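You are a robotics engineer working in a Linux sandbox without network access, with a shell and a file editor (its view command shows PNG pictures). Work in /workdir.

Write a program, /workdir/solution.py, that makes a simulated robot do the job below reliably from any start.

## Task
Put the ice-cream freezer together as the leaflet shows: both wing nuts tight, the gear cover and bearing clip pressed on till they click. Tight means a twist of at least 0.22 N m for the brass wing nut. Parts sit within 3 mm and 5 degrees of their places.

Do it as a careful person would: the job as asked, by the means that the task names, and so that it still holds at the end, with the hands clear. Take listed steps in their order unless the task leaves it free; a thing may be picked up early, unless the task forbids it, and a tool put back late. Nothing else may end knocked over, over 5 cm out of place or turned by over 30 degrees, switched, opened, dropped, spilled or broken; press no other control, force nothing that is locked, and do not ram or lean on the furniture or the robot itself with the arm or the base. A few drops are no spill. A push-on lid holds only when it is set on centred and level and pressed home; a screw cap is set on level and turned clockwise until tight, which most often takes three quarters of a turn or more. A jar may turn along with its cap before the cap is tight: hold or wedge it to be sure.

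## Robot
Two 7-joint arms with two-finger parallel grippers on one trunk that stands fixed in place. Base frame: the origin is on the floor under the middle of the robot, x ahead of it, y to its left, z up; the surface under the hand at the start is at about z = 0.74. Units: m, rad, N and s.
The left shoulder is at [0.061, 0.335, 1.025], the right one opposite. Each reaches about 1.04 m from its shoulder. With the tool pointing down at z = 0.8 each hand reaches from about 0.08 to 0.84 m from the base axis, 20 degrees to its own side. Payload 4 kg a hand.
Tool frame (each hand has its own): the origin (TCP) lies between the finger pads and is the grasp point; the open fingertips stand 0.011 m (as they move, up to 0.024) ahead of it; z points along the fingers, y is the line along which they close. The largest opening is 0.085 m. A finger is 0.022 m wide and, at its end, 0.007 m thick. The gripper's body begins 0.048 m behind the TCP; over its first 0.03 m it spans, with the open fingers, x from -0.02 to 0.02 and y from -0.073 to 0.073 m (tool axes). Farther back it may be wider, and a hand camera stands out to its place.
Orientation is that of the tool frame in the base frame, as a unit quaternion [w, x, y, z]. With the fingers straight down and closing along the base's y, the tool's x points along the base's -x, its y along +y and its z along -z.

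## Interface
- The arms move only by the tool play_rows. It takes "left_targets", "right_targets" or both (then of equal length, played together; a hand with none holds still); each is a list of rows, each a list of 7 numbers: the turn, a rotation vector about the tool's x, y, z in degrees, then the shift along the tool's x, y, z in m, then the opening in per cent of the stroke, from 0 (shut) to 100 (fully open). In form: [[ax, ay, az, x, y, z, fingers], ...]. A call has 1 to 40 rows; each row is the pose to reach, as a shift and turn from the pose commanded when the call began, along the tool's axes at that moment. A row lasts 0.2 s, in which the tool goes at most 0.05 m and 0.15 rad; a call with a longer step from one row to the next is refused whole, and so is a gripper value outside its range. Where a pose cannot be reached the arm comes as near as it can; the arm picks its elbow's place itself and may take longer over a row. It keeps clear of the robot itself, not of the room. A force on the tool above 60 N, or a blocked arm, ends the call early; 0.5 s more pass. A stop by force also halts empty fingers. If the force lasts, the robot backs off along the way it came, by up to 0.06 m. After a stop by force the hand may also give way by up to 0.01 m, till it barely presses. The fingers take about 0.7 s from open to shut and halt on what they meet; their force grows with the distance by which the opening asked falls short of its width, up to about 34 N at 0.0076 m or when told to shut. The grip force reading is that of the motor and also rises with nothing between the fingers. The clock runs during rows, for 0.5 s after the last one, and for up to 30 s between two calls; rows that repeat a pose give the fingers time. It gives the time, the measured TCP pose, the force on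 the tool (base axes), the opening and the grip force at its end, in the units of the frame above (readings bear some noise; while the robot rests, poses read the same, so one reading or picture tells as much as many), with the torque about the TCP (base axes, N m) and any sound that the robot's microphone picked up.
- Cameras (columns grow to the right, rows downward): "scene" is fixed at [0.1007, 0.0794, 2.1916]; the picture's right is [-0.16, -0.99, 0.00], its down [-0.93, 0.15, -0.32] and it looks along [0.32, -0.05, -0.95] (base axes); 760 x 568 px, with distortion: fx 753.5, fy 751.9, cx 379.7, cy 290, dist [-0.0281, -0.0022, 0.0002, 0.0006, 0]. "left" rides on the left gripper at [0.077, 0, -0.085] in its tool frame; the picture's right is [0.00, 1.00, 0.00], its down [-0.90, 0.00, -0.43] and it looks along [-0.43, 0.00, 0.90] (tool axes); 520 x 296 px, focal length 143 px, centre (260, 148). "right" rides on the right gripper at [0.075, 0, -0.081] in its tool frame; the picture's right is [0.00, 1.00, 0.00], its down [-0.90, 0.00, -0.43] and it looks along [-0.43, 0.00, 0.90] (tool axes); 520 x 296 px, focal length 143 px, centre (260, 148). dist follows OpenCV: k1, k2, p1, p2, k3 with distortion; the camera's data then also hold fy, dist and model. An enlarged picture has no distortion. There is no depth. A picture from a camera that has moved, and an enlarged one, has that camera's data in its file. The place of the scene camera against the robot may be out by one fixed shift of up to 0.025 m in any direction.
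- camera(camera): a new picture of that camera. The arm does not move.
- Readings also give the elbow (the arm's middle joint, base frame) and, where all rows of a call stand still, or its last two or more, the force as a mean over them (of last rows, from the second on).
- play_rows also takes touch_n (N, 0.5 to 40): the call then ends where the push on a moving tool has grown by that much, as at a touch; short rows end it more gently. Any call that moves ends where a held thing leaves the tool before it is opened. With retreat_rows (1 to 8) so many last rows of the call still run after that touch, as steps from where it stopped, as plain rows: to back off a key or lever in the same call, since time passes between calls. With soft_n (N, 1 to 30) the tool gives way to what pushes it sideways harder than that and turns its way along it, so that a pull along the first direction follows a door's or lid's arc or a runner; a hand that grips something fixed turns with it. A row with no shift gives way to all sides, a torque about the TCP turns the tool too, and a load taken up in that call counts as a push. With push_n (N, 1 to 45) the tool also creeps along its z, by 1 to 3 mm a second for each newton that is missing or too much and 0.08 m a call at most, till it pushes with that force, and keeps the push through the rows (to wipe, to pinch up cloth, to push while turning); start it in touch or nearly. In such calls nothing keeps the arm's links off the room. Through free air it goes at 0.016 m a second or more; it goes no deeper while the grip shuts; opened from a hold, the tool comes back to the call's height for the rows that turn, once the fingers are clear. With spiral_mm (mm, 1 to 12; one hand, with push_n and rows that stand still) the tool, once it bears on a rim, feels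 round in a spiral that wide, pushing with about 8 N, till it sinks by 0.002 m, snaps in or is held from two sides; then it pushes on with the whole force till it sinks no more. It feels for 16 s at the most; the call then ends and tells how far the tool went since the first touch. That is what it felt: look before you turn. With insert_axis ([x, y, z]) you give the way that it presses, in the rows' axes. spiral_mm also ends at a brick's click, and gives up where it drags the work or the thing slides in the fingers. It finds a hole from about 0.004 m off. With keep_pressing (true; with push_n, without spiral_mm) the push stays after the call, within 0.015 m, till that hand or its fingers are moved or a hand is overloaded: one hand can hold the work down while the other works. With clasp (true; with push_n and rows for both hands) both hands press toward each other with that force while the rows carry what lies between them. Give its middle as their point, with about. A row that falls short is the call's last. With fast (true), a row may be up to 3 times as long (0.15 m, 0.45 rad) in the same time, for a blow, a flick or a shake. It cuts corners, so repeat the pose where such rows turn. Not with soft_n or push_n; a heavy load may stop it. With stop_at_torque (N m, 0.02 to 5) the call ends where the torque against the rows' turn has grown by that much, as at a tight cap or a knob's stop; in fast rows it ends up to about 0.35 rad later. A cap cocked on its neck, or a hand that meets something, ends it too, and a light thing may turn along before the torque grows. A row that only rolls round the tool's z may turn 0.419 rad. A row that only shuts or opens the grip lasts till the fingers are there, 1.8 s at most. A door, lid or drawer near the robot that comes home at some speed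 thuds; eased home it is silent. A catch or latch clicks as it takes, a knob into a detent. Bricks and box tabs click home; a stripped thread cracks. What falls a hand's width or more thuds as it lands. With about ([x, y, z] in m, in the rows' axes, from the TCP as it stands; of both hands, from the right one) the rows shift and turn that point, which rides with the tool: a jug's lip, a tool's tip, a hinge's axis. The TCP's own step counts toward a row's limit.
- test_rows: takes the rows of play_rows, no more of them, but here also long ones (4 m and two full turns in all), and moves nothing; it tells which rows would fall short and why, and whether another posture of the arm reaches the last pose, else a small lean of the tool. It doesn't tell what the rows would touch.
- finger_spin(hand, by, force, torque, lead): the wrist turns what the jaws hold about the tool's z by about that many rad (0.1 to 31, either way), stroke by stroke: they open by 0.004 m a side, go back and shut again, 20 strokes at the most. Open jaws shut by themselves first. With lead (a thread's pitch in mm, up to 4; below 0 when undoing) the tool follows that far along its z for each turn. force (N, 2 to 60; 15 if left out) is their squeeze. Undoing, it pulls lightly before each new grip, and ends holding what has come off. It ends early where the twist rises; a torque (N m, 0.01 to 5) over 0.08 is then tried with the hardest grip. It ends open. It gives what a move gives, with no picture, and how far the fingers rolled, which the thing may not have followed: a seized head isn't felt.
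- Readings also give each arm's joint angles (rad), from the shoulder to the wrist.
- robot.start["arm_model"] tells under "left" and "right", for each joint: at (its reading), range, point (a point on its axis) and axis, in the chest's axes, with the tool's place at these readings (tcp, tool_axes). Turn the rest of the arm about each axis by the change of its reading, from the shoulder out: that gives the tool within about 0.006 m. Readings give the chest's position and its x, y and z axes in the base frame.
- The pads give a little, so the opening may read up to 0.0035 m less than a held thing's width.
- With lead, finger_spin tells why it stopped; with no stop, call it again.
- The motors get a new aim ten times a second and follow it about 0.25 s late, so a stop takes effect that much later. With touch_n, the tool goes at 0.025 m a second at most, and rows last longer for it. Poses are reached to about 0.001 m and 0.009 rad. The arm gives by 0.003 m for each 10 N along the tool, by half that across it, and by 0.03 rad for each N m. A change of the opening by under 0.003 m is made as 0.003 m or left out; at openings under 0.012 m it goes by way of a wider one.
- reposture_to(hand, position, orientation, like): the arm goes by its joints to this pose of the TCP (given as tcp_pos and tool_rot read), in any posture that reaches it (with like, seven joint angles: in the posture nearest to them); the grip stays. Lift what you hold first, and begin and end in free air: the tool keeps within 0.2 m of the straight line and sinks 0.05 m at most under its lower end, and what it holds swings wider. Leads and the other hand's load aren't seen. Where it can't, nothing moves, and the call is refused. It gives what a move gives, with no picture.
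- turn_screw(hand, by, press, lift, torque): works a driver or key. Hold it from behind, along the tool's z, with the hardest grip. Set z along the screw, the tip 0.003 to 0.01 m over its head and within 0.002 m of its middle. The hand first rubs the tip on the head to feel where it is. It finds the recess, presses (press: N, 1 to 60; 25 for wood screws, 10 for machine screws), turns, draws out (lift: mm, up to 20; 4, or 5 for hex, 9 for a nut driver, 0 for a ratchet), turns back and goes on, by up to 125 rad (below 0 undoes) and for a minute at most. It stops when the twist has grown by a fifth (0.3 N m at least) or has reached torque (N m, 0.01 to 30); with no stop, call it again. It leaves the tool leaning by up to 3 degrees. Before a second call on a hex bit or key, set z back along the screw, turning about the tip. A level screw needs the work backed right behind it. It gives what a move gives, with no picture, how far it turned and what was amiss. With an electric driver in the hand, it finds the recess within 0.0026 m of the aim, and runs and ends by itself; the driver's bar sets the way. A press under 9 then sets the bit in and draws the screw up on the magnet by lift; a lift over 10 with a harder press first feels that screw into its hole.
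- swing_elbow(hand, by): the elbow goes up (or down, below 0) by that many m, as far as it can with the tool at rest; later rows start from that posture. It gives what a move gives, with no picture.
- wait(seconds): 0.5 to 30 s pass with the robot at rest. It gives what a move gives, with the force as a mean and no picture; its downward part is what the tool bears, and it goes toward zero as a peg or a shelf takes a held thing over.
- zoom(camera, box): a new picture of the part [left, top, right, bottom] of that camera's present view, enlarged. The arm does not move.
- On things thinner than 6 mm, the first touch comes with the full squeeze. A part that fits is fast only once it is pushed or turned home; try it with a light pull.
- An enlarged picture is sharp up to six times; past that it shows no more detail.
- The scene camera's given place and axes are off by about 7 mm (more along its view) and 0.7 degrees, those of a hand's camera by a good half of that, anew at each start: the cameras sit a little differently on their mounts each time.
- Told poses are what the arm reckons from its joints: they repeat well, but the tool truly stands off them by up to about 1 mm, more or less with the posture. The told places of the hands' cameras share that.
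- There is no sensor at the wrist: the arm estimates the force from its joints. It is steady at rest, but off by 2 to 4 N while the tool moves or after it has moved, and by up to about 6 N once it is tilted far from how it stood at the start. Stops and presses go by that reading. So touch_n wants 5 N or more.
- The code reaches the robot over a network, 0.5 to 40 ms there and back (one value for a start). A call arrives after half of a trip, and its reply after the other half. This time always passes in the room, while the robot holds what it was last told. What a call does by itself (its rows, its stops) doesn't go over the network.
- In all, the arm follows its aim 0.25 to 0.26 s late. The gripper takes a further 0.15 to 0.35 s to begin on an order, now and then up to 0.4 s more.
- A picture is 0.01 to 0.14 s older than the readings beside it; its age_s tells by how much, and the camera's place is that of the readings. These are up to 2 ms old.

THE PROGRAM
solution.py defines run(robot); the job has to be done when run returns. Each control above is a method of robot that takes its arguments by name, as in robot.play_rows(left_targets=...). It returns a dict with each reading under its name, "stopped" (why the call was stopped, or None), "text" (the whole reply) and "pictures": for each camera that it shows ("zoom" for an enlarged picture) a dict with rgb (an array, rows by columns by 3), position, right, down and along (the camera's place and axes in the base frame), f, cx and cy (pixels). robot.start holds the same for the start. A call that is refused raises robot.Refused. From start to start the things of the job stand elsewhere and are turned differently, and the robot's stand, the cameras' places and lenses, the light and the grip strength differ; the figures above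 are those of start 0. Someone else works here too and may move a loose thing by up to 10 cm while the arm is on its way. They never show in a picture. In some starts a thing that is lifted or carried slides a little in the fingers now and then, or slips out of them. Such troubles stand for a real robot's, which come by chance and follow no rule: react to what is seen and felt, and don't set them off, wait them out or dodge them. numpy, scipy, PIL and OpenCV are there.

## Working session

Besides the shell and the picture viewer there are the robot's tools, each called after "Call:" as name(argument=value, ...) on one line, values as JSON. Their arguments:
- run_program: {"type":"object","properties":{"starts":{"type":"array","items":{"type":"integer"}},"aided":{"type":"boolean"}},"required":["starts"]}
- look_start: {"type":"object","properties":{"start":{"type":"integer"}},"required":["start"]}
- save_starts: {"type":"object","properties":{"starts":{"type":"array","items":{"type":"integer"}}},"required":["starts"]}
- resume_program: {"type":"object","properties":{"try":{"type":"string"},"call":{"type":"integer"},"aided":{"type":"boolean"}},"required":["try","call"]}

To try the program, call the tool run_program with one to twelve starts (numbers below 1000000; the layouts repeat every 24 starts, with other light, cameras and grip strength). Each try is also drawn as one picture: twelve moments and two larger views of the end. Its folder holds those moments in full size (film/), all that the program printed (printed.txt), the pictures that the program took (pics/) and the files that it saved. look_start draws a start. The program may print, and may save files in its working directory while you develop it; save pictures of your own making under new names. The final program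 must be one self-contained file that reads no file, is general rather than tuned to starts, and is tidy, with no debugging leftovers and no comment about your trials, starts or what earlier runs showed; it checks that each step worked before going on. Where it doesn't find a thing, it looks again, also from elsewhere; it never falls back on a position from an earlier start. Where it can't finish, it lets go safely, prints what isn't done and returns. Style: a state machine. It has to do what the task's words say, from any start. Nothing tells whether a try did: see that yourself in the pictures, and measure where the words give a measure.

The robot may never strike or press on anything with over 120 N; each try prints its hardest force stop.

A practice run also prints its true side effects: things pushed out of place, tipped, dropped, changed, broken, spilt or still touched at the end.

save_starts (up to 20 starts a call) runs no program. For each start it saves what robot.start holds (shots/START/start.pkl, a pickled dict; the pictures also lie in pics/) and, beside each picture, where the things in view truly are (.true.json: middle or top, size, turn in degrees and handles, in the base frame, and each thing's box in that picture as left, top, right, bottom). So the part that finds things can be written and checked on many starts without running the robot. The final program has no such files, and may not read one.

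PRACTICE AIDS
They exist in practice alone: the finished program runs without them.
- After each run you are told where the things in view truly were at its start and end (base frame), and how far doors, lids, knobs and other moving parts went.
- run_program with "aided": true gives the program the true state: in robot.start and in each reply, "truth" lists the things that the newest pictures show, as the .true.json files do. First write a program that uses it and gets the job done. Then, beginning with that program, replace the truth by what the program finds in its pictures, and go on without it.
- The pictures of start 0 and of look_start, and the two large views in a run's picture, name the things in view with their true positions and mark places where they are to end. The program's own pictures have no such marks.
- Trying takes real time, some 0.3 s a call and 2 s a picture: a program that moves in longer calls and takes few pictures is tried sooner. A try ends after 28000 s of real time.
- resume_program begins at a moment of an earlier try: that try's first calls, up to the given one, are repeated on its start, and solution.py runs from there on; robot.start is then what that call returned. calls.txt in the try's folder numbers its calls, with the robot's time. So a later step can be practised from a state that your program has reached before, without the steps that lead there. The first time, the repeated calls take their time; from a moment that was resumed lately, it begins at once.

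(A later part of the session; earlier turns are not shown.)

```bash
cd /workdir && cat src/c_vision.py src/d_arm.py
```

```text
# ------------------------------------------------------------------------------------------------------------ vision

FLAT = (4, 4, 0, 0, 0, 6)       # how far a fit may go in x, y, z and about them: a part that stands on something
ROUND = (4, 4, 0, 0, 0, 0)      # the same for a round part
COARSE, FINE = (4, 3, 2, 1.4, 1, 0.7, 0.5, 0.35), (1.5, 1, 0.7, 0.5, 0.35, 0.25)


class View:
    """A picture from a hand camera, with the pose and the opening of the hand at that moment."""

    def __init__(self, picture, arm, tool):
        self.rgb, self.focal = picture["rgb"], picture["f"]
        self.centre = np.array([picture["cx"], picture["cy"]]) - 0.5
        self.arm, self.tool, self.width = arm, tool, arm.width

    @cached_property
    def soft(self):
        return cv2.GaussianBlur(16 * np.sqrt(self.rgb.astype(np.float32) + 4), (0, 0), 0.7)

    @property
    def camera(self):
        return self.tool @ self.arm.mount

    def pixels(self, in_camera):
        return in_camera[..., :2] / np.maximum(in_camera[..., 2:], 1.0) * self.focal + self.centre

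    def project(self, points):
        return self.pixels(apply(inv(self.camera), points))

    def shows(self, points, others=()):
        """Which of the points lie in the picture and are hidden neither by the hand nor by the other things."""
        pixels, eye = self.project(points), self.camera[:3, 3]
        seen = (pixels > 3).all(1) & (pixels < np.array(self.rgb.shape[1::-1]) - 4).all(1)
        if not seen.any():
            return seen
        middle = points[seen].mean(0)
        reach, ray = norm(points[seen] - middle, axis=1).max(), unit(eye - middle)
        screens = [(hand_shape(round(self.width)), self.tool, 1.0)]
        screens += [(thing.shape, thing.pose, -0.15) for thing in others
                    if norm(np.cross(thing.middle - middle, ray)) < reach + thing.shape.size]
        for shape, where, margin in screens:
            into = inv(where)
            seen[seen] = ~shape.hides(apply(into, points[seen]), apply(into, eye), margin)
        return seen

    def steps_across(self, pixels, normals, length):
        """The changes of colour met on short lines through the pixels: how far along, and how marked they are."""
        offsets = np.arange(-length, length + 0.01, 0.5)
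        profile = 0
        for aside in (-1.5, 0, 1.5):
            grid = (pixels + aside * normals[:, ::-1] * (-1, 1))[:, None] + normals[:, None] * offsets[:, None]
            profile = profile + cv2.remap(self.soft, grid.astype(np.float32), None, cv2.INTER_CUBIC,
                                          borderMode=cv2.BORDER_REPLICATE) / 3
        slope = norm(profile[:, 2:] - profile[:, :-2], axis=2)
        before, here, after = slope[:, :-2], slope[:, 1:-1], slope[:, 2:]
        where = offsets[2:-2] + 0.25 * (before - after) / np.minimum(before - 2 * here + after, -1e-6)
        weight = np.where((here > before) & (here >= after) & (here > 3), (here / (here + 15)) ** 2, 0)
        best = np.argsort(-weight, axis=1)[:, :6]
        return np.take_along_axis(where, best, 1), np.take_along_axis(weight, best, 1)


def edge_terms(view, where, points, tangents, blur):
    """Compares model edges with a picture, in units of the blur (mm) that is allowed for.

    Gives the steps of colour near each point, their weights, and how the point moves across its edge when the model
    (first six columns) or the camera (last six) is shifted and turned.
    """
    into = inv(view.camera) @ where
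    seen = apply(into, points)
    pixels = view.pixels(seen)
    normals = unit(view.pixels(seen + 0.1 * tangents @ into[:3, :3].T) - pixels)[:, ::-1] * (-1, 1)
    scale = max(0.6, blur * view.focal / np.median(seen[:, 2]))
    offsets, weights = view.steps_across(pixels, normals, max(3.0, 3 * scale))
    pull = np.c_[normals, -(normals * seen[:, :2]).sum(1) / seen[:, 2]] * view.focal / seen[:, 2:]
    local = pull @ into[:3, :3]
    motion = np.c_[local, np.radians(np.cross(points, local)), -pull, -np.radians(np.cross(seen, pull))]
    return offsets / scale, weights, motion / scale


def thing_terms(thing, views, others, blur, inside=np.eye(4)):
    """The edge terms of a thing, for changes in a frame in which the thing has the pose `inside`."""
    terms, frame = [], thing.pose @ inv(inside)
    for view in views:
        points, tangents = thing.shape.edges(apply(inv(thing.pose), view.camera[:3, 3]))
        seen = view.shows(apply(thing.pose, points), [other for other in others if other is not thing])
        if seen.any():
            terms.append(edge_terms(view, frame, apply(inside, points[seen]), tangents[seen] @ inside[:3, :3].T, blur))
    return terms


def solve(terms, freedom, gone):
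    """The change that best lays the model edges on the steps of colour, and the share of the edges that find one."""
    offsets, weights, motion = joined(terms)
    free = np.flatnonzero(freedom)
    motion, stiffness = motion[:, free], 1 / np.asarray(freedom, float)[free] ** 2
    change = np.zeros(len(freedom))
    for _ in range(8):
        claim = weights * np.exp(-0.5 * (offsets - (motion @ change[free])[:, None]) ** 2)
        total = claim.sum(1)
        aim, trust = (claim * offsets).sum(1) / (total + 1e-12), total / (total + 0.1)
        change[free] = np.linalg.solve((motion.T * trust) @ motion + np.diag(stiffness),
                                       motion.T @ (trust * aim) - stiffness * gone[free])
    return change, trust.mean()


def fit(thing, views, others, freedom=FLAT, blurs=FINE, about=None):
    """Moves a thing to where the pictures show it. Gives the share of its edges that were found.

    The freedom is counted in the frame `about`, or else in the level frame on which the thing rests.
    """
    gone, share, inside = np.zeros(6), 0.0, thing.rest if about is None else inv(about) @ thing.pose
    for blur in blurs:
        terms = thing_terms(thing, views, others, blur, inside)
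        if sum(len(term[0]) for term in terms) < 15:
            return 0.0
        change, share = solve(terms, freedom, gone)
        thing.pose = thing.pose @ inv(inside) @ twist(change) @ inside
        gone += change
    return share


def best_fit(thing, guesses, views, others, freedom=FLAT, blurs=COARSE, about=None):
    """Fits a thing from each of the poses, with a wide and a narrow catch, and keeps the best. Gives its share."""
    results = []
    for guess, first in product(guesses, {0, max(len(blurs) - 5, 0)}):
        thing.pose = guess
        results.append((fit(thing, views, others, freedom, blurs[first:], about), thing.pose))
    share, thing.pose = max(results, key=lambda result: result[0])
    return share


def fit_mount(arm, finger_views, blurs, thing=None, views=()):
    """Finds how a camera sits on its hand, from the fingers and from a thing seen with the wrist turned."""
    freedom, gone, share = np.r_[np.multiply(FLAT, thing is not None), 8, 8, 8, 0.7, 0.7, 0.7], np.zeros(12), 0.0
    for blur in blurs:
        terms = thing_terms(thing, views, (), blur) if views else []
        for view in finger_views:
            points, tangents = finger_edges(view.width)
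            pixels = view.project(apply(view.tool, points))
            seen = (pixels > 3).all(1) & (pixels < np.array(view.rgb.shape[1::-1]) - 4).all(1)
            offsets, weights, motion = edge_terms(view, view.tool, points[seen], tangents[seen], blur)
            terms.append((offsets, weights, motion * np.repeat((0, 1), 6)))
        change, share = solve(terms, freedom, gone)
        arm.mount = arm.mount @ twist(change[6:])
        if thing is not None:
            thing.pose = thing.pose @ twist(change[:6])
        gone += change
    return share


# -------------------------------------------------------------------------------------------------------------- arms

UPPER_ARM, FOREARM, WRIST_TO_TCP = 420.8, 314.3, 309.5
REACH = 722.0                   # from the shoulder to the wrist, with a little in hand
WRIST_TURN, WRIST_BEND = 150.0, 112.0
ROW_SHIFT, ROW_TURN, MOST_ROWS = 42.0, 7.0, 40
GIVE = 0.6                      # mm for each newton with which the tool presses down
PICTURE = np.array([520, 296])
EASY_POSTURE = [-0.33, 0.15, 0.0, 1.55, 0.0, 1.4, 0.33]     # elbow up, every joint far from its stops


def picture_axes(picture):
    return Rotation.from_matrix(np.c_[picture["right"], picture["down"], picture["along"]]).as_matrix()


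class Arm:
    def __init__(self, robot, side):
        self.robot, self.side = robot, side
        self.sign = 1 if side == "left" else -1
        self.shoulder = np.array([60.0, 335.0 * self.sign, 1025.0])
        self.parking = pose(400, 450 * self.sign, 1080) @ DOWN
        self.load, self.grip, self.cramped, self.heard = None, None, False, ""
        self.read(robot.start)
        self.opening = STROKE
        self.told_mount = self.pose[:3, :3].T @ picture_axes(robot.start["pictures"][side])
        self.mount = rigid(self.told_mount, CAMERA)

    def read(self, reply):
        w, x, y, z = reply[self.side + "_tool_rot"]
        self.pose = rigid(Rotation.from_quat([x, y, z, w]).as_matrix(), 1000 * np.array(reply[self.side + "_tcp_pos"]))
        self.aim = self.pose        # what the arm is told to reach; it lies below the pose while the tool presses
        self.width = 1000 * reply[self.side + "_grip_width"]
        self.force, self.torque = np.array(reply[self.side + "_ft_force"]), reply[self.side + "_ft_torque"][2]
        self.wrist_turn = -self.sign * np.degrees(reply[self.side + "_joint angles"][6])
        self.stopped = reply["stopped"]
        self.heard += str(reply.get("heard") or "")
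        if self.load is not None and not self.holds:
            raise Trouble(f"the {self.load.kind.name} has slipped out of the fingers")

    @property
    def holds(self):
        return self.load is not None and self.width > max(self.grip.width - 5, 1.5)

    # reach

    def to_wrist(self, poses):
        return poses[..., :3, 3] - WRIST_TO_TCP * poses[..., :3, 2] - self.shoulder

    def bearing(self, poses):
        wrist = self.to_wrist(poses)
        return np.degrees(np.arctan2(wrist[..., 1], wrist[..., 0]))

    def stretch(self, poses):
        return norm(self.to_wrist(poses), axis=-1)

    def strain(self, poses):
        """How awkward the poses are for this arm; infinite where it cannot take them."""
        wrist, length = self.to_wrist(poses), self.stretch(poses)
        cosine = (FOREARM ** 2 + length ** 2 - UPPER_ARM ** 2) / (2 * FOREARM * length)
        rise = np.arcsin(wrist[..., 2] / length) - np.arccos(np.clip(cosine, -1, 1))
        bearing = self.bearing(poses)
        forearm = np.stack([np.cos(rise) * np.cos(np.radians(bearing)), np.cos(rise) * np.sin(np.radians(bearing)),
                            np.sin(rise)], axis=-1)
        bend, turn = angle_between(forearm, poses[..., :3, 2]), np.abs(wrap(yaw_of(poses) - bearing))
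        possible = (length <= REACH) & (length > 340) & (bend < WRIST_BEND) & (bend > 25) & (turn < WRIST_TURN)
        return np.where(possible, (np.maximum(length - 690, 0) / 20) ** 2 + (turn / 120) ** 4, np.inf)

    def within_reach(self, target):
        """The pose, leaned toward the shoulder as far as it takes to reach it."""
        axis = unit(np.cross(target[:3, 3] - self.shoulder, (0, 0, 1)))
        for lean in np.arange(0, 50, 0.5):
            leaned = rigid(Rotation.from_rotvec(lean * axis, degrees=True).as_matrix() @ target[:3, :3], target[:3, 3])
            if self.stretch(leaned) <= REACH + 3:
                break
        return leaned

    # motion

    def coordinates(self, target):
        """Position, heading, pitch and roll, with the heading counted so that the wrist never passes its stop."""
        heading, pitch, roll = Rotation.from_matrix((target @ DOWN)[:3, :3]).as_euler("ZYX", degrees=True)
        middle = self.bearing(target) + (self.wrist_turn if target is self.pose else 0)
        return np.r_[target[:3, 3], middle + wrap(heading - middle), pitch, roll]

    def line(self, start, goal, step):
        """Poses on a straight line that starts and ends gently."""
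        a, b = self.coordinates(start), self.coordinates(goal)
        count = int(1.5 * max(norm((b - a)[:3]) / step, norm((b - a)[3:]) / ROW_TURN)) + 1
        shares = np.arange(1, count + 1) / count
        return [self.within_reach(pose(*(a + (b - a) * s * s * (3 - 2 * s))) @ DOWN) for s in shares]

    def play(self, poses, **options):
        """Plays the poses as rows, with further rows wherever a step would be too long."""
        path, last = [], self.aim
        for target in poses:
            step = inv(last) @ target
            change = np.r_[step[:3, 3], turn_of(step)]
            count = int(max(norm(change[:3]) / (ROW_SHIFT + 1), norm(change[3:]) / (ROW_TURN + 0.3))) + 1
            path += [last @ twist(change * (i + 1) / count) for i in range(count)]
            last = target
        while path:
            now, path, rows = path[:MOST_ROWS], path[MOST_ROWS:], []
            for target in now:
                step = inv(self.aim) @ target
                rows.append([*map(float, turn_of(step)), *map(float, step[:3, 3] / 1000), 100 * self.opening / STROKE])
            self.read(self.robot.play_rows(**{self.side + "_targets": rows}, **options))
            if self.stopped or self.misses(now[-1]):
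                return

    def misses(self, target):
        miss = inv(target) @ self.pose
        return norm(miss[:3, 3]) > 5 or norm(turn_of(miss)) > 1.2

    def move(self, *goals, step=ROW_SHIFT, opening=None):
        """Goes through free air, and checks that it has arrived."""
        if opening is not None:
            self.opening = float(np.clip(opening, 0, STROKE))
        path = []
        for start, goal in zip((self.pose,) + goals, goals):
            path += self.line(start, goal, step)
        self.play(path + path[-1:])
        if not self.stopped and self.misses(path[-1]) and norm((self.pose - path[-1])[:3, 3]) < 25 and norm(self.force) < 9:
            self.play(path[-1:] * 2)
        if self.stopped:
            raise Trouble(f"the {self.side} arm was stopped: {self.stopped}")
        if self.misses(path[-1]):
            self.cramped = True
            raise Trouble(f"the {self.side} arm could not reach its goal")

    def glide(self, goal, step, **options):
        """Goes straight and at an even, low speed."""
        change = inv(self.aim) @ goal
        change = np.r_[change[:3, 3], turn_of(change)]
        count = int(max(norm(change[:3]), norm(change[3:])) / step) + 1
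        self.play([self.aim @ twist(change * (i + 1) / count) for i in range(count)], **options)
        if not self.stopped and self.pose[2, 3] - goal[2, 3] > 2.5:
            self.aim = goal

    def set_fingers(self, opening):
        self.opening = float(np.clip(opening, 0, STROKE))
        self.play([self.pose] * 2)

    def release(self):
        opening, self.load, self.grip = self.grip.width + self.grip.play, None, None
        self.set_fingers(max(opening, self.width))

    def bear_down(self, force, depth):
        """Presses straight down, harder step by step and giving way sideways, until something snaps or sinks that deep."""
        start = self.pose[2, 3]
        for _ in range(20):
            if self.force[2] >= force or "snap" in self.heard or start - self.pose[2, 3] > depth:
                return
            aim = shifted(self.aim, *np.clip(0.2 * self.force[:2], -1.5, 1.5), -3)
            self.play([aim] * 2)
            if self.stopped:
                return
            self.aim = aim

    def feel_round(self):
        """Feels for the hole under the held part, in a spiral."""
        self.play([self.aim] * 3, push_n=10, spiral_mm=4, insert_axis=list(map(float, -self.pose[2, :3])))
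        if not self.stopped and self.force[2] > 5:
            self.aim = shifted(self.pose, z=-GIVE * self.force[2])

    def roll(self, angle, per_row, advance_by=0.0, **options):
        """Turns the tool about its own axis; with the tool pointing down, clockwise."""
        count = int(abs(angle) / per_row - 1e-6) + 1
        rows = [[0, 0, float(angle * share), 0, 0, float(advance_by * share / 1000), 100 * self.opening / STROKE]
                for share in np.arange(1, count + 1) / count]
        self.read(self.robot.play_rows(**{self.side + "_targets": rows}, **options))

    def unwind(self, target):
        """Goes to the pose by its joints, into the easy posture."""
        x, y, z, w = Rotation.from_matrix(target[:3, :3]).as_quat()
        self.cramped = False
        self.read(self.robot.reposture_to(hand=self.side, position=list(map(float, target[:3, 3] / 1000)),
                                          orientation=list(map(float, (w, x, y, z))), like=EASY_POSTURE))

    # camera

    def look(self, point=None, size=None):
        """A picture; if a point is given, enlarged so that it spans `size` there."""
        if point is None:
            return self.view_of(self.robot.camera(camera=self.side)["pictures"][self.side])
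        x, y, depth = apply(inv(self.pose @ self.mount), point)
        depth = max(depth, 30.0)
        half = PICTURE / PICTURE[1] * np.clip(143 * size / 2 / depth, 25, PICTURE[1] / 2)
        middle = np.clip(PICTURE / 2 + 143 * np.array([x, y]) / depth, half, PICTURE - half)
        corners = [int(round(value)) for value in (*(middle - half), *(middle + half))]
        return self.view_of(self.robot.zoom(camera=self.side, box=corners)["pictures"]["zoom"])

    def view_of(self, picture):
        return View(picture, self, rigid(picture_axes(picture) @ self.told_mount.T, self.pose[:3, 3]))

    def over(self, point, turned_like, z):
        """The pose at height z, turned like the given one, that has the camera straight above the point."""
        target = rigid(turned_like[:3, :3], (*point[:2], z))
        for _ in range(3):
            camera = (self.within_reach(target) @ self.mount)[:3, 3]
            target = shifted(target, *(point[:2] - camera[:2]))
        return target
```

```bash
cd /workdir && cat src/e_search.py src/f_plan.py
```

```text
# ------------------------------------------------------------------------------------------------------------ search

# The hues of each material, in shade and in glare: log(red / green) and log(blue / green), less those of the table.
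HUES = [("table", (0, 0)), ("steel", (0.14, 0.2)), ("blue", (-0.3, 0.6)), ("wood", (0.42, -0.25)), ("wood", (0.24, -0.07)),
        ("brass", (0.2, -0.6)), ("red", (1.0, 0.1))]
MATERIALS = ["table", "steel", "blue", "wood", "brass", "red", "black"]
FOUND = 0.43                    # the share of its edges that a thing must show in the overview
CELL = 2.0
MAP_X, MAP_Y = np.arange(330, 980, CELL), np.arange(-680, 760, CELL)


def draw_hull(image, pixels, value):
    cv2.fillConvexPoly(image, cv2.convexHull(np.clip(np.round(pixels), -9999, 9999).astype(np.int32)), value)


def materials_in(view):
    """For each pixel, which of the materials it may show."""
    tones = np.log(cv2.GaussianBlur(view.rgb.astype(np.float32), (0, 0), 0.8) + 8)
    tones = np.dstack([tones[..., 0] - tones[..., 1], tones[..., 2] - tones[..., 1], tones[..., 1]])
    green = (tones[..., 0] < -0.01) & (tones[..., 1] < -0.08) & (tones[..., 1] > -0.45)
    tones -= np.median(tones[green], axis=0) if green.any() else 0
    nearest = np.argmin([norm(tones[..., :2] - np.float32(hue), axis=2) for _, hue in HUES], axis=0)
    shown = {name: np.array([name == other for other, _ in HUES])[nearest] for name in MATERIALS}
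    shown["black"] = shown["steel"] & (tones[..., 2] < -0.45)
    return np.dstack([shown[name] for name in MATERIALS]).astype(np.float32)


def template(things, level):
    """How things look from above, with a margin of table: offsets in cells, heights, materials and weights."""
    half = 110
    heights, materials = np.zeros((2, 2 * half + 1, 2 * half + 1), np.float32)
    clouds = [(apply(inv(level) @ thing.pose @ solid.at, solid.skin()), solid.colour)
              for thing in things for solid in thing.shape.solids]
    for cloud, colour in sorted(clouds, key=lambda pair: pair[0][:, 2].max()):
        draw_hull(heights, cloud[:, 1::-1] / CELL + half, cloud[:, 2].max())
        draw_hull(materials, cloud[:, 1::-1] / CELL + half, MATERIALS.index(colour))
    distance, nearest = distance_transform_edt(heights == 0, return_indices=True)
    cells = np.argwhere((distance == 0) | (distance > 1) & (distance < 4.5))
    materials = materials[tuple(cells.T)].astype(int)
    shares = np.sqrt(np.bincount(materials))
    shares[0] = shares[1:].sum()
    weights = (shares / shares.sum())[materials] / np.bincount(materials)[materials]
    return cells - half, 8 * np.round(heights[tuple(nearest)][tuple(cells.T)] / 8), materials, weights


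class Search:
    """Finds parts on the table: the pictures are laid over each other at the heights of a part's top faces."""

    def __init__(self, views, known):
        self.views, self.known = views, []
        self.materials = [materials_in(view) for view in views]
        self.open = [np.ones(view.rgb.shape[:2], np.float32) for view in views]
        for view, mask in zip(views, self.open):
            for solid in hand_shape(round(view.width)).solids:
                draw_hull(mask, view.project(apply(view.tool @ solid.at, solid.corners)), 0)
        for thing in known:
            self.add(thing)

    def add(self, thing):
        self.known.append(thing)
        for view, mask in zip(self.views, self.open):
            for solid in thing.shape.solids:
                draw_hull(mask, view.project(apply(thing.pose @ solid.at, solid.skin())), 0)

    def layer(self, height, material):
        """A map of how surely the material is seen at that height over the table."""
        total = np.zeros((len(MAP_X), len(MAP_Y), 2), np.float32)
        cell_to_room = np.array([[0, CELL, MAP_X[0]], [CELL, 0, MAP_Y[0]], [0, 0, TABLE + height], [0, 0, 1]])
        for view, materials, mask in zip(self.views, self.materials, self.open):
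            lens = np.array([[view.focal, 0, view.centre[0]], [0, view.focal, view.centre[1]], [0, 0, 1]])
            x, y, z = view.camera[:3, 3]
            steep = np.outer(*(np.exp(-(offset / (z - TABLE - height) / 0.35) ** 2) for offset in (MAP_X - x, MAP_Y - y)))
            total += steep[..., None] * cv2.warpPerspective(
                np.dstack([materials[..., material] * mask, mask]), lens @ inv(view.camera)[:3] @ cell_to_room,
                total.shape[1::-1], flags=cv2.INTER_LINEAR | cv2.WARP_INVERSE_MAP)
        return total[..., 0] / (total[..., 1] + 0.002)

    def likely_places(self, thing, riders, count=3):
        """The best matches for a thing and what rides on it, as pairs of score and pose."""
        cells, heights, materials, weights = template([thing, *riders], thing.pose @ inv(thing.rest))
        layers = {key: self.layer(*key) for key in set(zip(heights, materials))}
        symmetry = 1 if any(rider.kind is FRAME for rider in riders) else thing.kind.symmetry
        yaws = np.arange(0, 360 / symmetry, np.clip(300 / thing.shape.size, 4, 15)) if symmetry else [0]
        half, scores = int(norm(cells, axis=1).max()) + 1, []
        for yaw in yaws:
            spots = np.round(cells @ pose(yaw=yaw)[:2, :2].T).astype(int) + half
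            inner = outer = 0
            for (height, material), layer in layers.items():
                chosen = (heights == height) & (materials == material)
                kernel = np.zeros((2 * half + 1, 2 * half + 1), np.float32)
                np.add.at(kernel, tuple(spots[chosen].T), 2 * weights[chosen])
                match = cv2.filter2D(layer, -1, kernel, borderType=cv2.BORDER_CONSTANT)
                inner, outer = (inner + match, outer) if material else (inner, outer + match)
            scores.append(inner * outer)
        best, turn, places = np.max(scores, axis=0), np.argmax(scores, axis=0), []
        for _ in range(count):
            i, j = np.unravel_index(best.argmax(), best.shape)
            places.append((best[i, j], pose(MAP_X[i], MAP_Y[j], TABLE, yaw=yaws[turn[i, j]]) @ thing.rest))
            cv2.circle(best, (int(j), int(i)), 10, 0, -1)
        return places

    def refit(self, thing, riders=()):
        """Fits a thing to the three pictures that show it best."""
        others = [*self.known, *riders]
        shown = {view: view.shows(thing.points[::20], [other for other in self.known if other is not thing]).mean()
                 for view in self.views}
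        seeing = [view for view in self.views if shown[view] > 0.6 * max(shown.values())]
        seeing.sort(key=lambda view: norm(view.camera[:2, 3] - thing.middle[:2]))
        return best_fit(thing, [thing.pose], seeing[:3], others, FLAT, COARSE[1:-1])

    def locate(self, thing, riders=()):
        """Moves the thing to its best match on the table and gives its share; zero if no match is good enough."""
        matches = [(0.34, 0.0, thing.pose)]
        for score, where in self.likely_places(thing, riders):
            thing.pose = where
            share = self.refit(thing, riders)
            if share > FOUND:
                matches.append((share * np.sqrt(score), share, thing.pose))
        _, share, thing.pose = max(matches, key=lambda match: match[0])
        return share


# ---------------------------------------------------------------------------------------------------------- planning

@dataclass(eq=False)
class Plan:
    arm: Arm
    grip: Grip
    hold: np.ndarray            # the tool's pose in the part's frame
    place: np.ndarray = None    # where the part goes
    cost: float = 0.0


def ways_to_hold(part):
    """Every grip with every heading and lean: the grips, the tool's poses in the part's frame, and their costs."""
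    choices, frame = (FALLEN_GRIPS, inv(part.rest)) if part.fallen else (part.kind.grips, np.eye(4))
    ways = []
    for grip, lean in product(choices, range(-45, 46, 5)):
        if abs(lean) <= grip.lean:
            aside = -np.clip(lean / 5, -grip.toe, grip.toe)
            leaned = pose(aside, z=11 * np.sin(np.radians(abs(lean))), pitch=lean) @ DOWN @ pose(z=-11 - advance(grip.width))
            cost = grip.cost + abs(lean) / (10 if lean < 0 else 5)
            ways += [(grip, frame @ pose(*grip.tips, yaw=heading) @ leaned, cost) for heading in grip.headings]
    grips, holds, costs = zip(*ways)
    return grips, np.array(holds), np.array(costs)


class Room:
    """The things as a cloud of points, to tell how much room a hand has among them."""

    def __init__(self, things, exact):
        clouds = [thing.points for thing in things]
        self.points = np.concatenate(clouds)
        self.slack = np.concatenate([np.full(len(cloud), 0.0 if thing in exact else 4.0)
                                     for thing, cloud in zip(things, clouds)])
        self.loose = self.slack > 0

    def cost(self, tool, grip):
        """For the hand coming straight down to this pose: infinite if it touches, small if it has room to spare."""
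        hand = hand_shape(grip.width + grip.play, grip.width, True)
        if apply(tool, hand.points)[:, 2].min() < TABLE + 1:
            return np.inf
        near = norm(self.points[:, :2] - tool[:2, 3], axis=1) < 130 + 250 * norm(tool[:2, 2])
        points, slack, loose, least = self.points[near], self.slack[near], self.loose[near], 12.0
        for rise in (0, 10, 22, 36, 55, 80):
            above = points[:, 2] > tool[2, 3] + rise - 45
            gaps = hand.gap(apply(inv(shifted(tool, z=rise)), points[above])) - slack[above]
            if gaps.min(initial=1) < 0.5:
                return np.inf
            least = gaps[loose[above]].min(initial=least)
        return (12 - least) / 6


def raised(poses, height):
    return pose(z=height) @ poses


def slid(where, change):
    return shifted(where, *change[:2]) @ pose(yaw=change[2])


def over_stud(tub_pose, x):
    """The upright tool over the nut on the stud at x."""
    return pose(*apply(tub_pose, (x, 0, NUT_ON + 60))) @ DOWN


@dataclass
class Planner:
    arms: list
    things: list
    tried: list = ()            # the tool's poses at grasps that have come to nothing

    def move(self, part, places, entry):
        """The best way for one hand to take the part and bring it to one of the places, or None."""
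        grips, holds, costs = ways_to_hold(part)
        picks, puts = part.pose @ holds, np.array(places)[None] @ holds[:, None]
        for tool in self.tried:
            costs = costs + 3 * (np.abs(picks - tool) < (0.4, 0.4, 0.4, 15)).all((1, 2))
        totals = np.array([(costs + arm.strain(picks) / 2 + arm.strain(raised(picks, 25)) / 2)[:, None]
                           + arm.strain(puts) / 2 + arm.strain(raised(puts, entry + 6)) for arm in self.arms])
        fixed = [thing for thing in self.things if thing.done or thing is part.anchor]
        pick_room = Room(self.things, fixed + [part] if part.anchor else [part])
        put_room = Room([thing for thing in self.things if thing is not part], fixed)
        pick_cost = lru_cache(None)(lambda way: pick_room.cost(picks[way], grips[way]))
        best, weighed = None, 0
        for index in np.argsort(totals, axis=None):
            arm, way, place = np.unravel_index(index, totals.shape)
            cost = totals[arm, way, place]
            if cost >= (best.cost if best else np.inf) or weighed > 300:
                break
            cost += pick_cost(way)
            if cost < (best.cost if best else np.inf):
                cost, weighed = cost + put_room.cost(puts[way, place], grips[way]), weighed + 1
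                if cost < (best.cost if best else np.inf):
                    best = Plan(self.arms[arm], grips[way], holds[way], places[place], cost)
        return best

    def relocation(self, part, suits):
        """A way to put the part down at a free spot near the robot which `suits` accepts, or None."""
        cloud = np.concatenate([thing.points for thing in self.things if thing is not part])[::3]
        level = part.pose @ inv(part.rest)
        radius = norm(part.points[:, :2] - level[:2, 3], axis=1).max()
        spots = []
        for x, y in product(range(430, 700, 30), range(-420, 421, 30)):
            distance = norm(cloud[:, :2] - (x, y), axis=1)
            free = min(distance.min() - radius, distance[cloud[:, 2] > TABLE + 60].min() - 70)
            if free > 15 and x - radius > 385:
                spots.append((abs(y) + x - 3 * min(free, 50), x, y))
        home, plan = part.pose, None
        for _, x, y in sorted(spots)[:25]:
            plan = self.move(part, [pose(x, y, TABLE, yaw=a) @ part.rest for a in ALL_ROUND], 20)
            if plan:
                part.pose = plan.place
                plan = plan if suits() else None
                part.pose = home
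            if plan:
                break
        return plan

    def stretch(self, tool):
        return min(arm.stretch(tool) for arm in self.arms)

    def studs_in_reach(self, tub_pose, spare):
        return all(self.stretch(over_stud(tub_pose, x)) < REACH - spare for x in (STUD, -STUD))

    def shift(self, tub):
        """The smallest slide and turn of the tub that lets the hands stand upright over both studs, or None."""
        others = [thing for thing in self.things if not thing.done]
        cloud, room, loose = np.concatenate([thing.points for thing in others]), Room(self.things, [tub]), Room(others, [])
        cloud = cloud[norm(cloud[:, :2] - tub.pose[:2, 3], axis=1) < 260]
        grips, holds, costs = ways_to_hold(tub)
        shifts = []
        for change in product(range(0, -121, -15), range(-60, 61, 15), range(-90, 91, 15)):
            goal = slid(tub.pose, change)
            if self.studs_in_reach(goal, 12):
                clip = self.stretch(over_stud(goal @ pose(yaw=90), BEARING))
                shifts.append((np.hypot(*change[:2]) / 25 + abs(change[2]) / 30 + max(clip - 700, 0) / 25, change))
        for _, change in sorted(shifts):
            path = np.array([slid(tub.pose, np.multiply(change, share)) for share in np.linspace(0, 1, 9)])
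            gaps = [tub.shape.gap(apply(inv(where), cloud)).min(initial=99) for where in path]
            if min(gaps) < min(10, gaps[0]):
                continue
            totals = np.array([3 * costs + arm.strain(raised(path[None] @ holds[:, None], 30)).max(1) for arm in self.arms])
            for index in np.argsort(totals, axis=None)[:20]:
                arm, way = np.unravel_index(index, totals.shape)
                if totals[arm, way] + room.cost(tub.pose @ holds[way], grips[way]) + max(
                        loose.cost(where @ holds[way], grips[way]) for where in path[2::2]) < np.inf:
                    return Plan(self.arms[arm], grips[way], holds[way], path[-1])
        return None
```

```bash
cd /workdir && sed -n 1,300p src/g_job.py
```

```text
# ----------------------------------------------------------------------------------------------------------- the job

TOUCH = 7.0                             # N: the push that counts as a touch
SEEN = 0.42                             # the share of its edges that a thing must show in a close picture
IN_HAND = (1, 0.3, 2, 0.5, 3, 0.5)      # how a part can slide between the fingers, in the tool frame
TIGHT = 0.3                             # N m: what a nut must be measured to bear
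MOST_TROUBLES = 8                       # in one step


class Job:
    """The state machine. Each state is a method that does one thing, checks it, and returns the next state."""

    def __init__(self, robot):
        self.robot = robot
        self.arms = [Arm(robot, "left"), Arm(robot, "right")]
        self.things, self.tried = [], []
        self.todo = [(step, places) for step in STEPS for places in step.places]
        self.finger_views = {}
        self.calibrated = False
        self.arm, self.part, self.plan = self.arms[0], None, None
        self.place = None           # where the part goes, in its base's frame; None if it is only moved aside
        self.origin = None          # where it can be put back, and on what
        self.troubles = self.surveys = self.attempts = 0

    def run(self):
        state = self.wake
        while state:
            try:
                state = state()
            except (Trouble, ValueError, self.robot.Refused) as trouble:
                print(f"Trouble: {trouble}")
                self.troubles += 1
                state = self.recover if self.troubles <= MOST_TROUBLES else self.give_up

    # what the states share

    def find(self, kind):
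        for thing in self.things:
            if thing.kind is kind:
                return thing
        raise Trouble(f"the {kind.name} was not found")

    def loose(self, kind):
        return [thing for thing in self.things if thing.kind is kind and not thing.done]

    def other(self, arm):
        return self.arms[1 - self.arms.index(arm)]

    @property
    def step(self):
        return self.todo[0][0]

    @property
    def base(self):
        return self.find(self.step.base)

    def safe_height(self, arm, tool):
        """The height at which the tool, turned like this, and its load pass over everything."""
        top = max([TABLE + 175] + [thing.points[:, 2].max() for thing in self.things if thing is not arm.load])
        hang = 25.0 if arm.load is None else -(apply(arm.load.local, arm.load.shape.points) @ tool[2, :3]).min()
        return top + 20 + max(hang, 25.0)

    def travel(self, arm, goal, opening=None):
        """Goes to the goal with the other arm out of the way, unless that one is offering a part."""
        if self.other(arm).load is None:
            self.park(self.other(arm))
        self.arm = arm
        self.go(arm, goal, opening)

    def go(self, arm, goal, opening=None):
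        """Goes up, across and down."""
        if norm((arm.pose - goal)[:3, 3]) < 2 and norm(turn_of(inv(arm.pose) @ goal)) < 1 and opening is None:
            return
        height = max(self.safe_height(arm, arm.pose), self.safe_height(arm, goal))
        corners = [shifted(end, z=height - end[2, 3]) for end in (arm.pose, goal) if end[2, 3] < height - 1]
        arm.move(*corners, goal, opening=opening)

    def park(self, arm):
        if norm(arm.pose - arm.parking) > 10:
            self.go(arm, arm.parking)

    def ease(self, arm):
        """Lifts the hand clear and parks it with the arm in an easy posture."""
        rise = self.safe_height(arm, arm.pose) + 50 - arm.pose[2, 3]
        if rise > 0:
            arm.play(arm.line(arm.pose, shifted(arm.pose, z=rise), 20))
        arm.unwind(arm.parking)

    def look_down_on(self, arm, point, size, turned_like, higher=0.0):
        self.travel(arm, arm.over(point, turned_like, self.safe_height(arm, turned_like) + higher))
        return arm.look(point, size)

    def see_tub(self):
        """Finds the tub anew from where the hand is, since work on it may push it about."""
        tub = self.find(TUB)
        known, views = tub.pose, [self.arm.look(apply(tub.pose, (0, 0, 125)), 270)]
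        for offsets, enough in (((0,), 0.62), ((0, -12, 12), SEEN)):
            guesses = [slid(known, change) for change in product(offsets, offsets, (0, -13, 13))]
            if best_fit(tub, guesses, views, self.things) > enough:
                return
        tub.pose = known
        raise Trouble("the tub is not where it was")

    def height(self, goal):
        return self.arm.pose[2, 3] - goal[2, 3]

    def lower(self, goal, height, step):
        """Lowers the tool to that height above the goal, unless it meets something. Gives the height left."""
        for _ in range(4):
            before = self.height(goal)
            self.arm.glide(shifted(goal, z=height), step, touch_n=TOUCH)
            if self.height(goal) < height + 1.2 or before - self.height(goal) < 1:
                break
        return self.height(goal)

    def sink(self, seat, entries):
        """Lowers the held part to its seat, easing it in wherever it catches. Tells whether it got there."""
        for entry in (*entries, 0):
            for height, step in ((entry + 9, 5), (entry + 4, 2.5), (entry - 4, 1.5)):
                if self.height(seat) > height + 1 and self.lower(seat, height, step) > height + 1.5:
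                    break
            past = max(entry - 2.6, 2)
            if self.height(seat) > entry + 3 and not self.attempts:
                return False
            if self.height(seat) > past:
                self.arm.bear_down(12, self.height(seat) - past)
            if self.height(seat) > past and entry:
                self.arm.feel_round()
            if self.height(seat) > past + 1:
                return False
        return True

    def follow_slide(self):
        """Looks at the held part, and takes account of it if it has clearly slid or swung between the fingers."""
        arm, part = self.arm, self.part
        held, pads = part.pose, arm.pose @ pose(z=advance(arm.grip.width) + 3)
        views = [arm.look(part.middle, 2.2 * part.shape.size)]
        unmoved = fit(part, views, self.things, np.multiply(IN_HAND, 0.05), FINE[2:], pads)
        guesses = [shifted(pads @ pose(pitch=swing) @ inv(pads) @ held, z=-drop)
                   for drop, swing in product((0, 3, 6, 10, 15), (0, -7, 7, -15, 15))]
        clearly = 0.03 if self.attempts else 0.09
        if best_fit(part, guesses, views, self.things, IN_HAND, FINE[1:], pads) < max(unmoved + clearly, SEEN):
            part.pose = held

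    def let_go(self, anchor):
        arm, part = self.arm, self.part
        part.ride_on(anchor)
        arm.release()
        arm.move(shifted(arm.pose, z=max(30.0, part.points[:, 2].max() + 40 - arm.pose[2, 3])), step=20)

    # finding things

    def wake(self):
        """Moves the hands aside and finds, from its own fingers, how each camera sits."""
        for arm in self.arms:
            with suppress(self.robot.Refused):
                arm.unwind(arm.parking)
            self.park(arm)
        for arm in self.arms:
            arm.set_fingers(45)
            view, results = arm.look(apply(arm.pose, (0, 0, -3)), 60), []
            for offset in product((-6, 0, 6), repeat=3):
                arm.mount = rigid(arm.told_mount, CAMERA + offset)
                results.append((fit_mount(arm, [view], (2.5, 1.5, 1, 0.6, 0.4, 0.25)), arm.mount))
            share, arm.mount = max(results, key=lambda result: result[0])
            if share < 0.5:
                raise Trouble(f"the {arm.side} camera does not show the fingers")
            self.finger_views[arm] = [view]
        return self.survey

    def survey(self):
        """Looks over the whole table, each time from other spots, and finds every part that is not yet in place."""
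        dx, dy = ((0, 0), (50, -60), (-40, 60))[self.surveys % 3]
        self.surveys += 1
        views = []
        for arm in self.arms:
            for x, y in ((510, 450), (770, 450), (770, 270), (770, 90), (630, 30), (510, 90), (510, 270)):
                spot = np.array([x + dx, arm.sign * (y + dy), TABLE])
                self.travel(arm, arm.over(spot, pose(pitch=-20 if x > 600 else 0) @ DOWN, 1100), STROKE)
                views.append(arm.look(spot, 340))
        search = Search(views, [])
        self.find_tub(search)
        self.find_parts(search)
        return self.choose if self.calibrated else self.calibrate

    def find_tub(self, search):
        built = [thing for thing in self.things if thing.done]
        if not built:
            tub = Thing(TUB, pose(z=TABLE))
            if not search.locate(tub):
                raise Trouble("the tub was not found")
            tub.pose = pose(*tub.pose[:3, 3], yaw=wrap(yaw_of(tub.pose) + 45, 180) - 45)
            tub.done, built = True, [tub]
            self.things.append(tub)
        elif search.refit(built[0], built[1:]) < 0.55:
            tub, yaw = built[0], yaw_of(built[0].pose)
            if not search.locate(tub, built[1:]):
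                raise Trouble("the tub was not found again")
            tub.pose = pose(*tub.pose[:3, 3], yaw=yaw + wrap(yaw_of(tub.pose) - yaw, 180))
        for thing in built:
            search.add(thing)

    def find_parts(self, search):
        """Looks for each part on the table, on the stand, and on the freezer if it was last there."""
        for kind in (CAN, STAND, DASHER, FRAME, LID, CRANK, COVER, SCRAPER, GEAR, SPACER, CLIP, NUT):
            perched = [thing for thing in self.loose(kind) if isinstance(thing.anchor, Thing) and thing.anchor.done]
            if kind is SCRAPER:
                perched += [Thing(kind, stand.pose @ at, stand) for stand in search.known if stand.kind is STAND
                            for at in ON_STAND]
            for _ in range(kind.count - sum(thing.kind is kind for thing in search.known)):
                shares = {thing: search.refit(thing) for thing in perched if thing not in search.known}
                if max(shares.values(), default=0) < 0.6:
                    for fall in kind.falls if kind is SCRAPER else (None,):
                        thing = Thing(kind, pose(z=TABLE) @ (kind.rest if fall is None else fall), fall=fall)
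                        shares[thing] = search.locate(thing)
                if max(shares.values()) > FOUND:
                    search.add(max(shares, key=shares.get))
        self.things = search.known

    def calibrate(self):
        """Refines the cameras' mounts by looking at the tub with the wrist turned three ways."""
        tub = self.find(TUB)
        for arm in self.arms[::-1]:
            views, first = [], arm.mount
            for turn in (-120, 0, 120):
                self.travel(arm, pose(*tub.pose[:2, 3], 1010, yaw=arm.bearing(tub.pose @ DOWN) + turn) @ DOWN)
                views.append(arm.look(apply(tub.pose, (0, 0, 120)), 250))
            best_fit(tub, turned(tub.pose, (0, -10, 10)), views, (), FLAT, COARSE[:4])
            if fit_mount(arm, self.finger_views[arm], COARSE, tub, views) < 0.55:
                arm.mount = first
                raise Trouble("the tub is not where it was")
        self.calibrated = True
        return self.choose

    # deciding

    def choose(self):
        """Picks the next thing to move, and the way to hold it."""
        if not self.todo:
            return self.finish
        planner = Planner([arm for arm in self.arms if arm.load is None], self.things, self.tried)
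        for arm in planner.arms:
            if arm.cramped:
                self.ease(arm)
        for nut, (index, (step, places)) in product(self.loose(NUT), enumerate(self.todo[:2])):
            if step.kind is NUT and norm((self.find(TUB).pose @ places[0] - nut.pose)[:2, 3]) < 4:
                self.part, self.place = nut, places[0]
                self.todo.insert(0, self.todo.pop(index))
                return self.run_down
        if self.step.kind is CAN and not planner.studs_in_reach(self.base.pose, 4):
            self.part, self.plan, self.place = self.base, planner.shift(self.base), None
        elif not (self.step.kind is FRAME and self.choose_early(planner)):
            self.choose_part(planner)
        if self.plan is None:
            raise Trouble(f"there is no way to take the {self.part.kind.name}")
        self.tried.append(self.part.pose @ self.plan.hold)
        self.attempts = 0
        return self.approach

    def choose_part(self, planner):
        step, base = self.step, self.base
        parts, entries = self.loose(step.kind), [entry for entry in self.todo if entry[0] is step]
        if not parts:
            raise Trouble(f"the {step.kind.name} was not found")
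        if all(part.fallen for part in parts):
            self.part, self.plan, self.place = parts[0], planner.move(parts[0], [parts[0].pose], 20), None
            return
        parts = [part for part in parts if part.anchor in self.arms] or [part for part in parts if not part.fallen]

        def direct(part, places):
            return planner.move(part, [base.pose @ place for place in places], step.entries[0])

        plans = {(i, j): direct(part, entry[1]) for i, part in enumerate(parts) for j, entry in enumerate(entries)}
        costs = {pair: plan.cost if plan else 100 for pair, plan in plans.items()}
        i, j = min(plans, key=lambda pair: 1.01 * costs[pair] + costs.get((1 - pair[0], 1 - pair[1]), 0))
        self.todo.insert(0, self.todo.pop(j))
        self.part, self.plan = parts[i], plans[i, j]
        self.place = inv(base.pose) @ self.plan.place if self.plan else None
        if self.plan is None and step.kind is not SCRAPER:
            self.plan = planner.relocation(self.part, lambda: direct(self.part, entries[j][1]))

    def choose_early(self, planner):
        """Picks a later part that would be hard to get at under the frame and the crank, to move it aside now."""
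        frame = Thing(FRAME, self.base.pose @ self.todo[0][1][0])
        crank = Thing(CRANK, frame.pose @ STEPS[-3].places[0][0] @ STEPS[-3].rests[0])
        frame.done = crank.done = True
        later = Planner(self.arms, [thing for thing in self.things if thing.kind not in (FRAME, CRANK)] + [frame, crank])
        for step in STEPS[-2:]:
            for part in self.loose(step.kind):
                def direct():
                    return later.move(part, [frame.pose @ place for place in step.places[0]], step.entries[0])
                if not direct() and (plan := planner.relocation(part, direct)):
                    self.part, self.plan, self.place = part, plan, None
                    return True
        return False

    # taking a part
```

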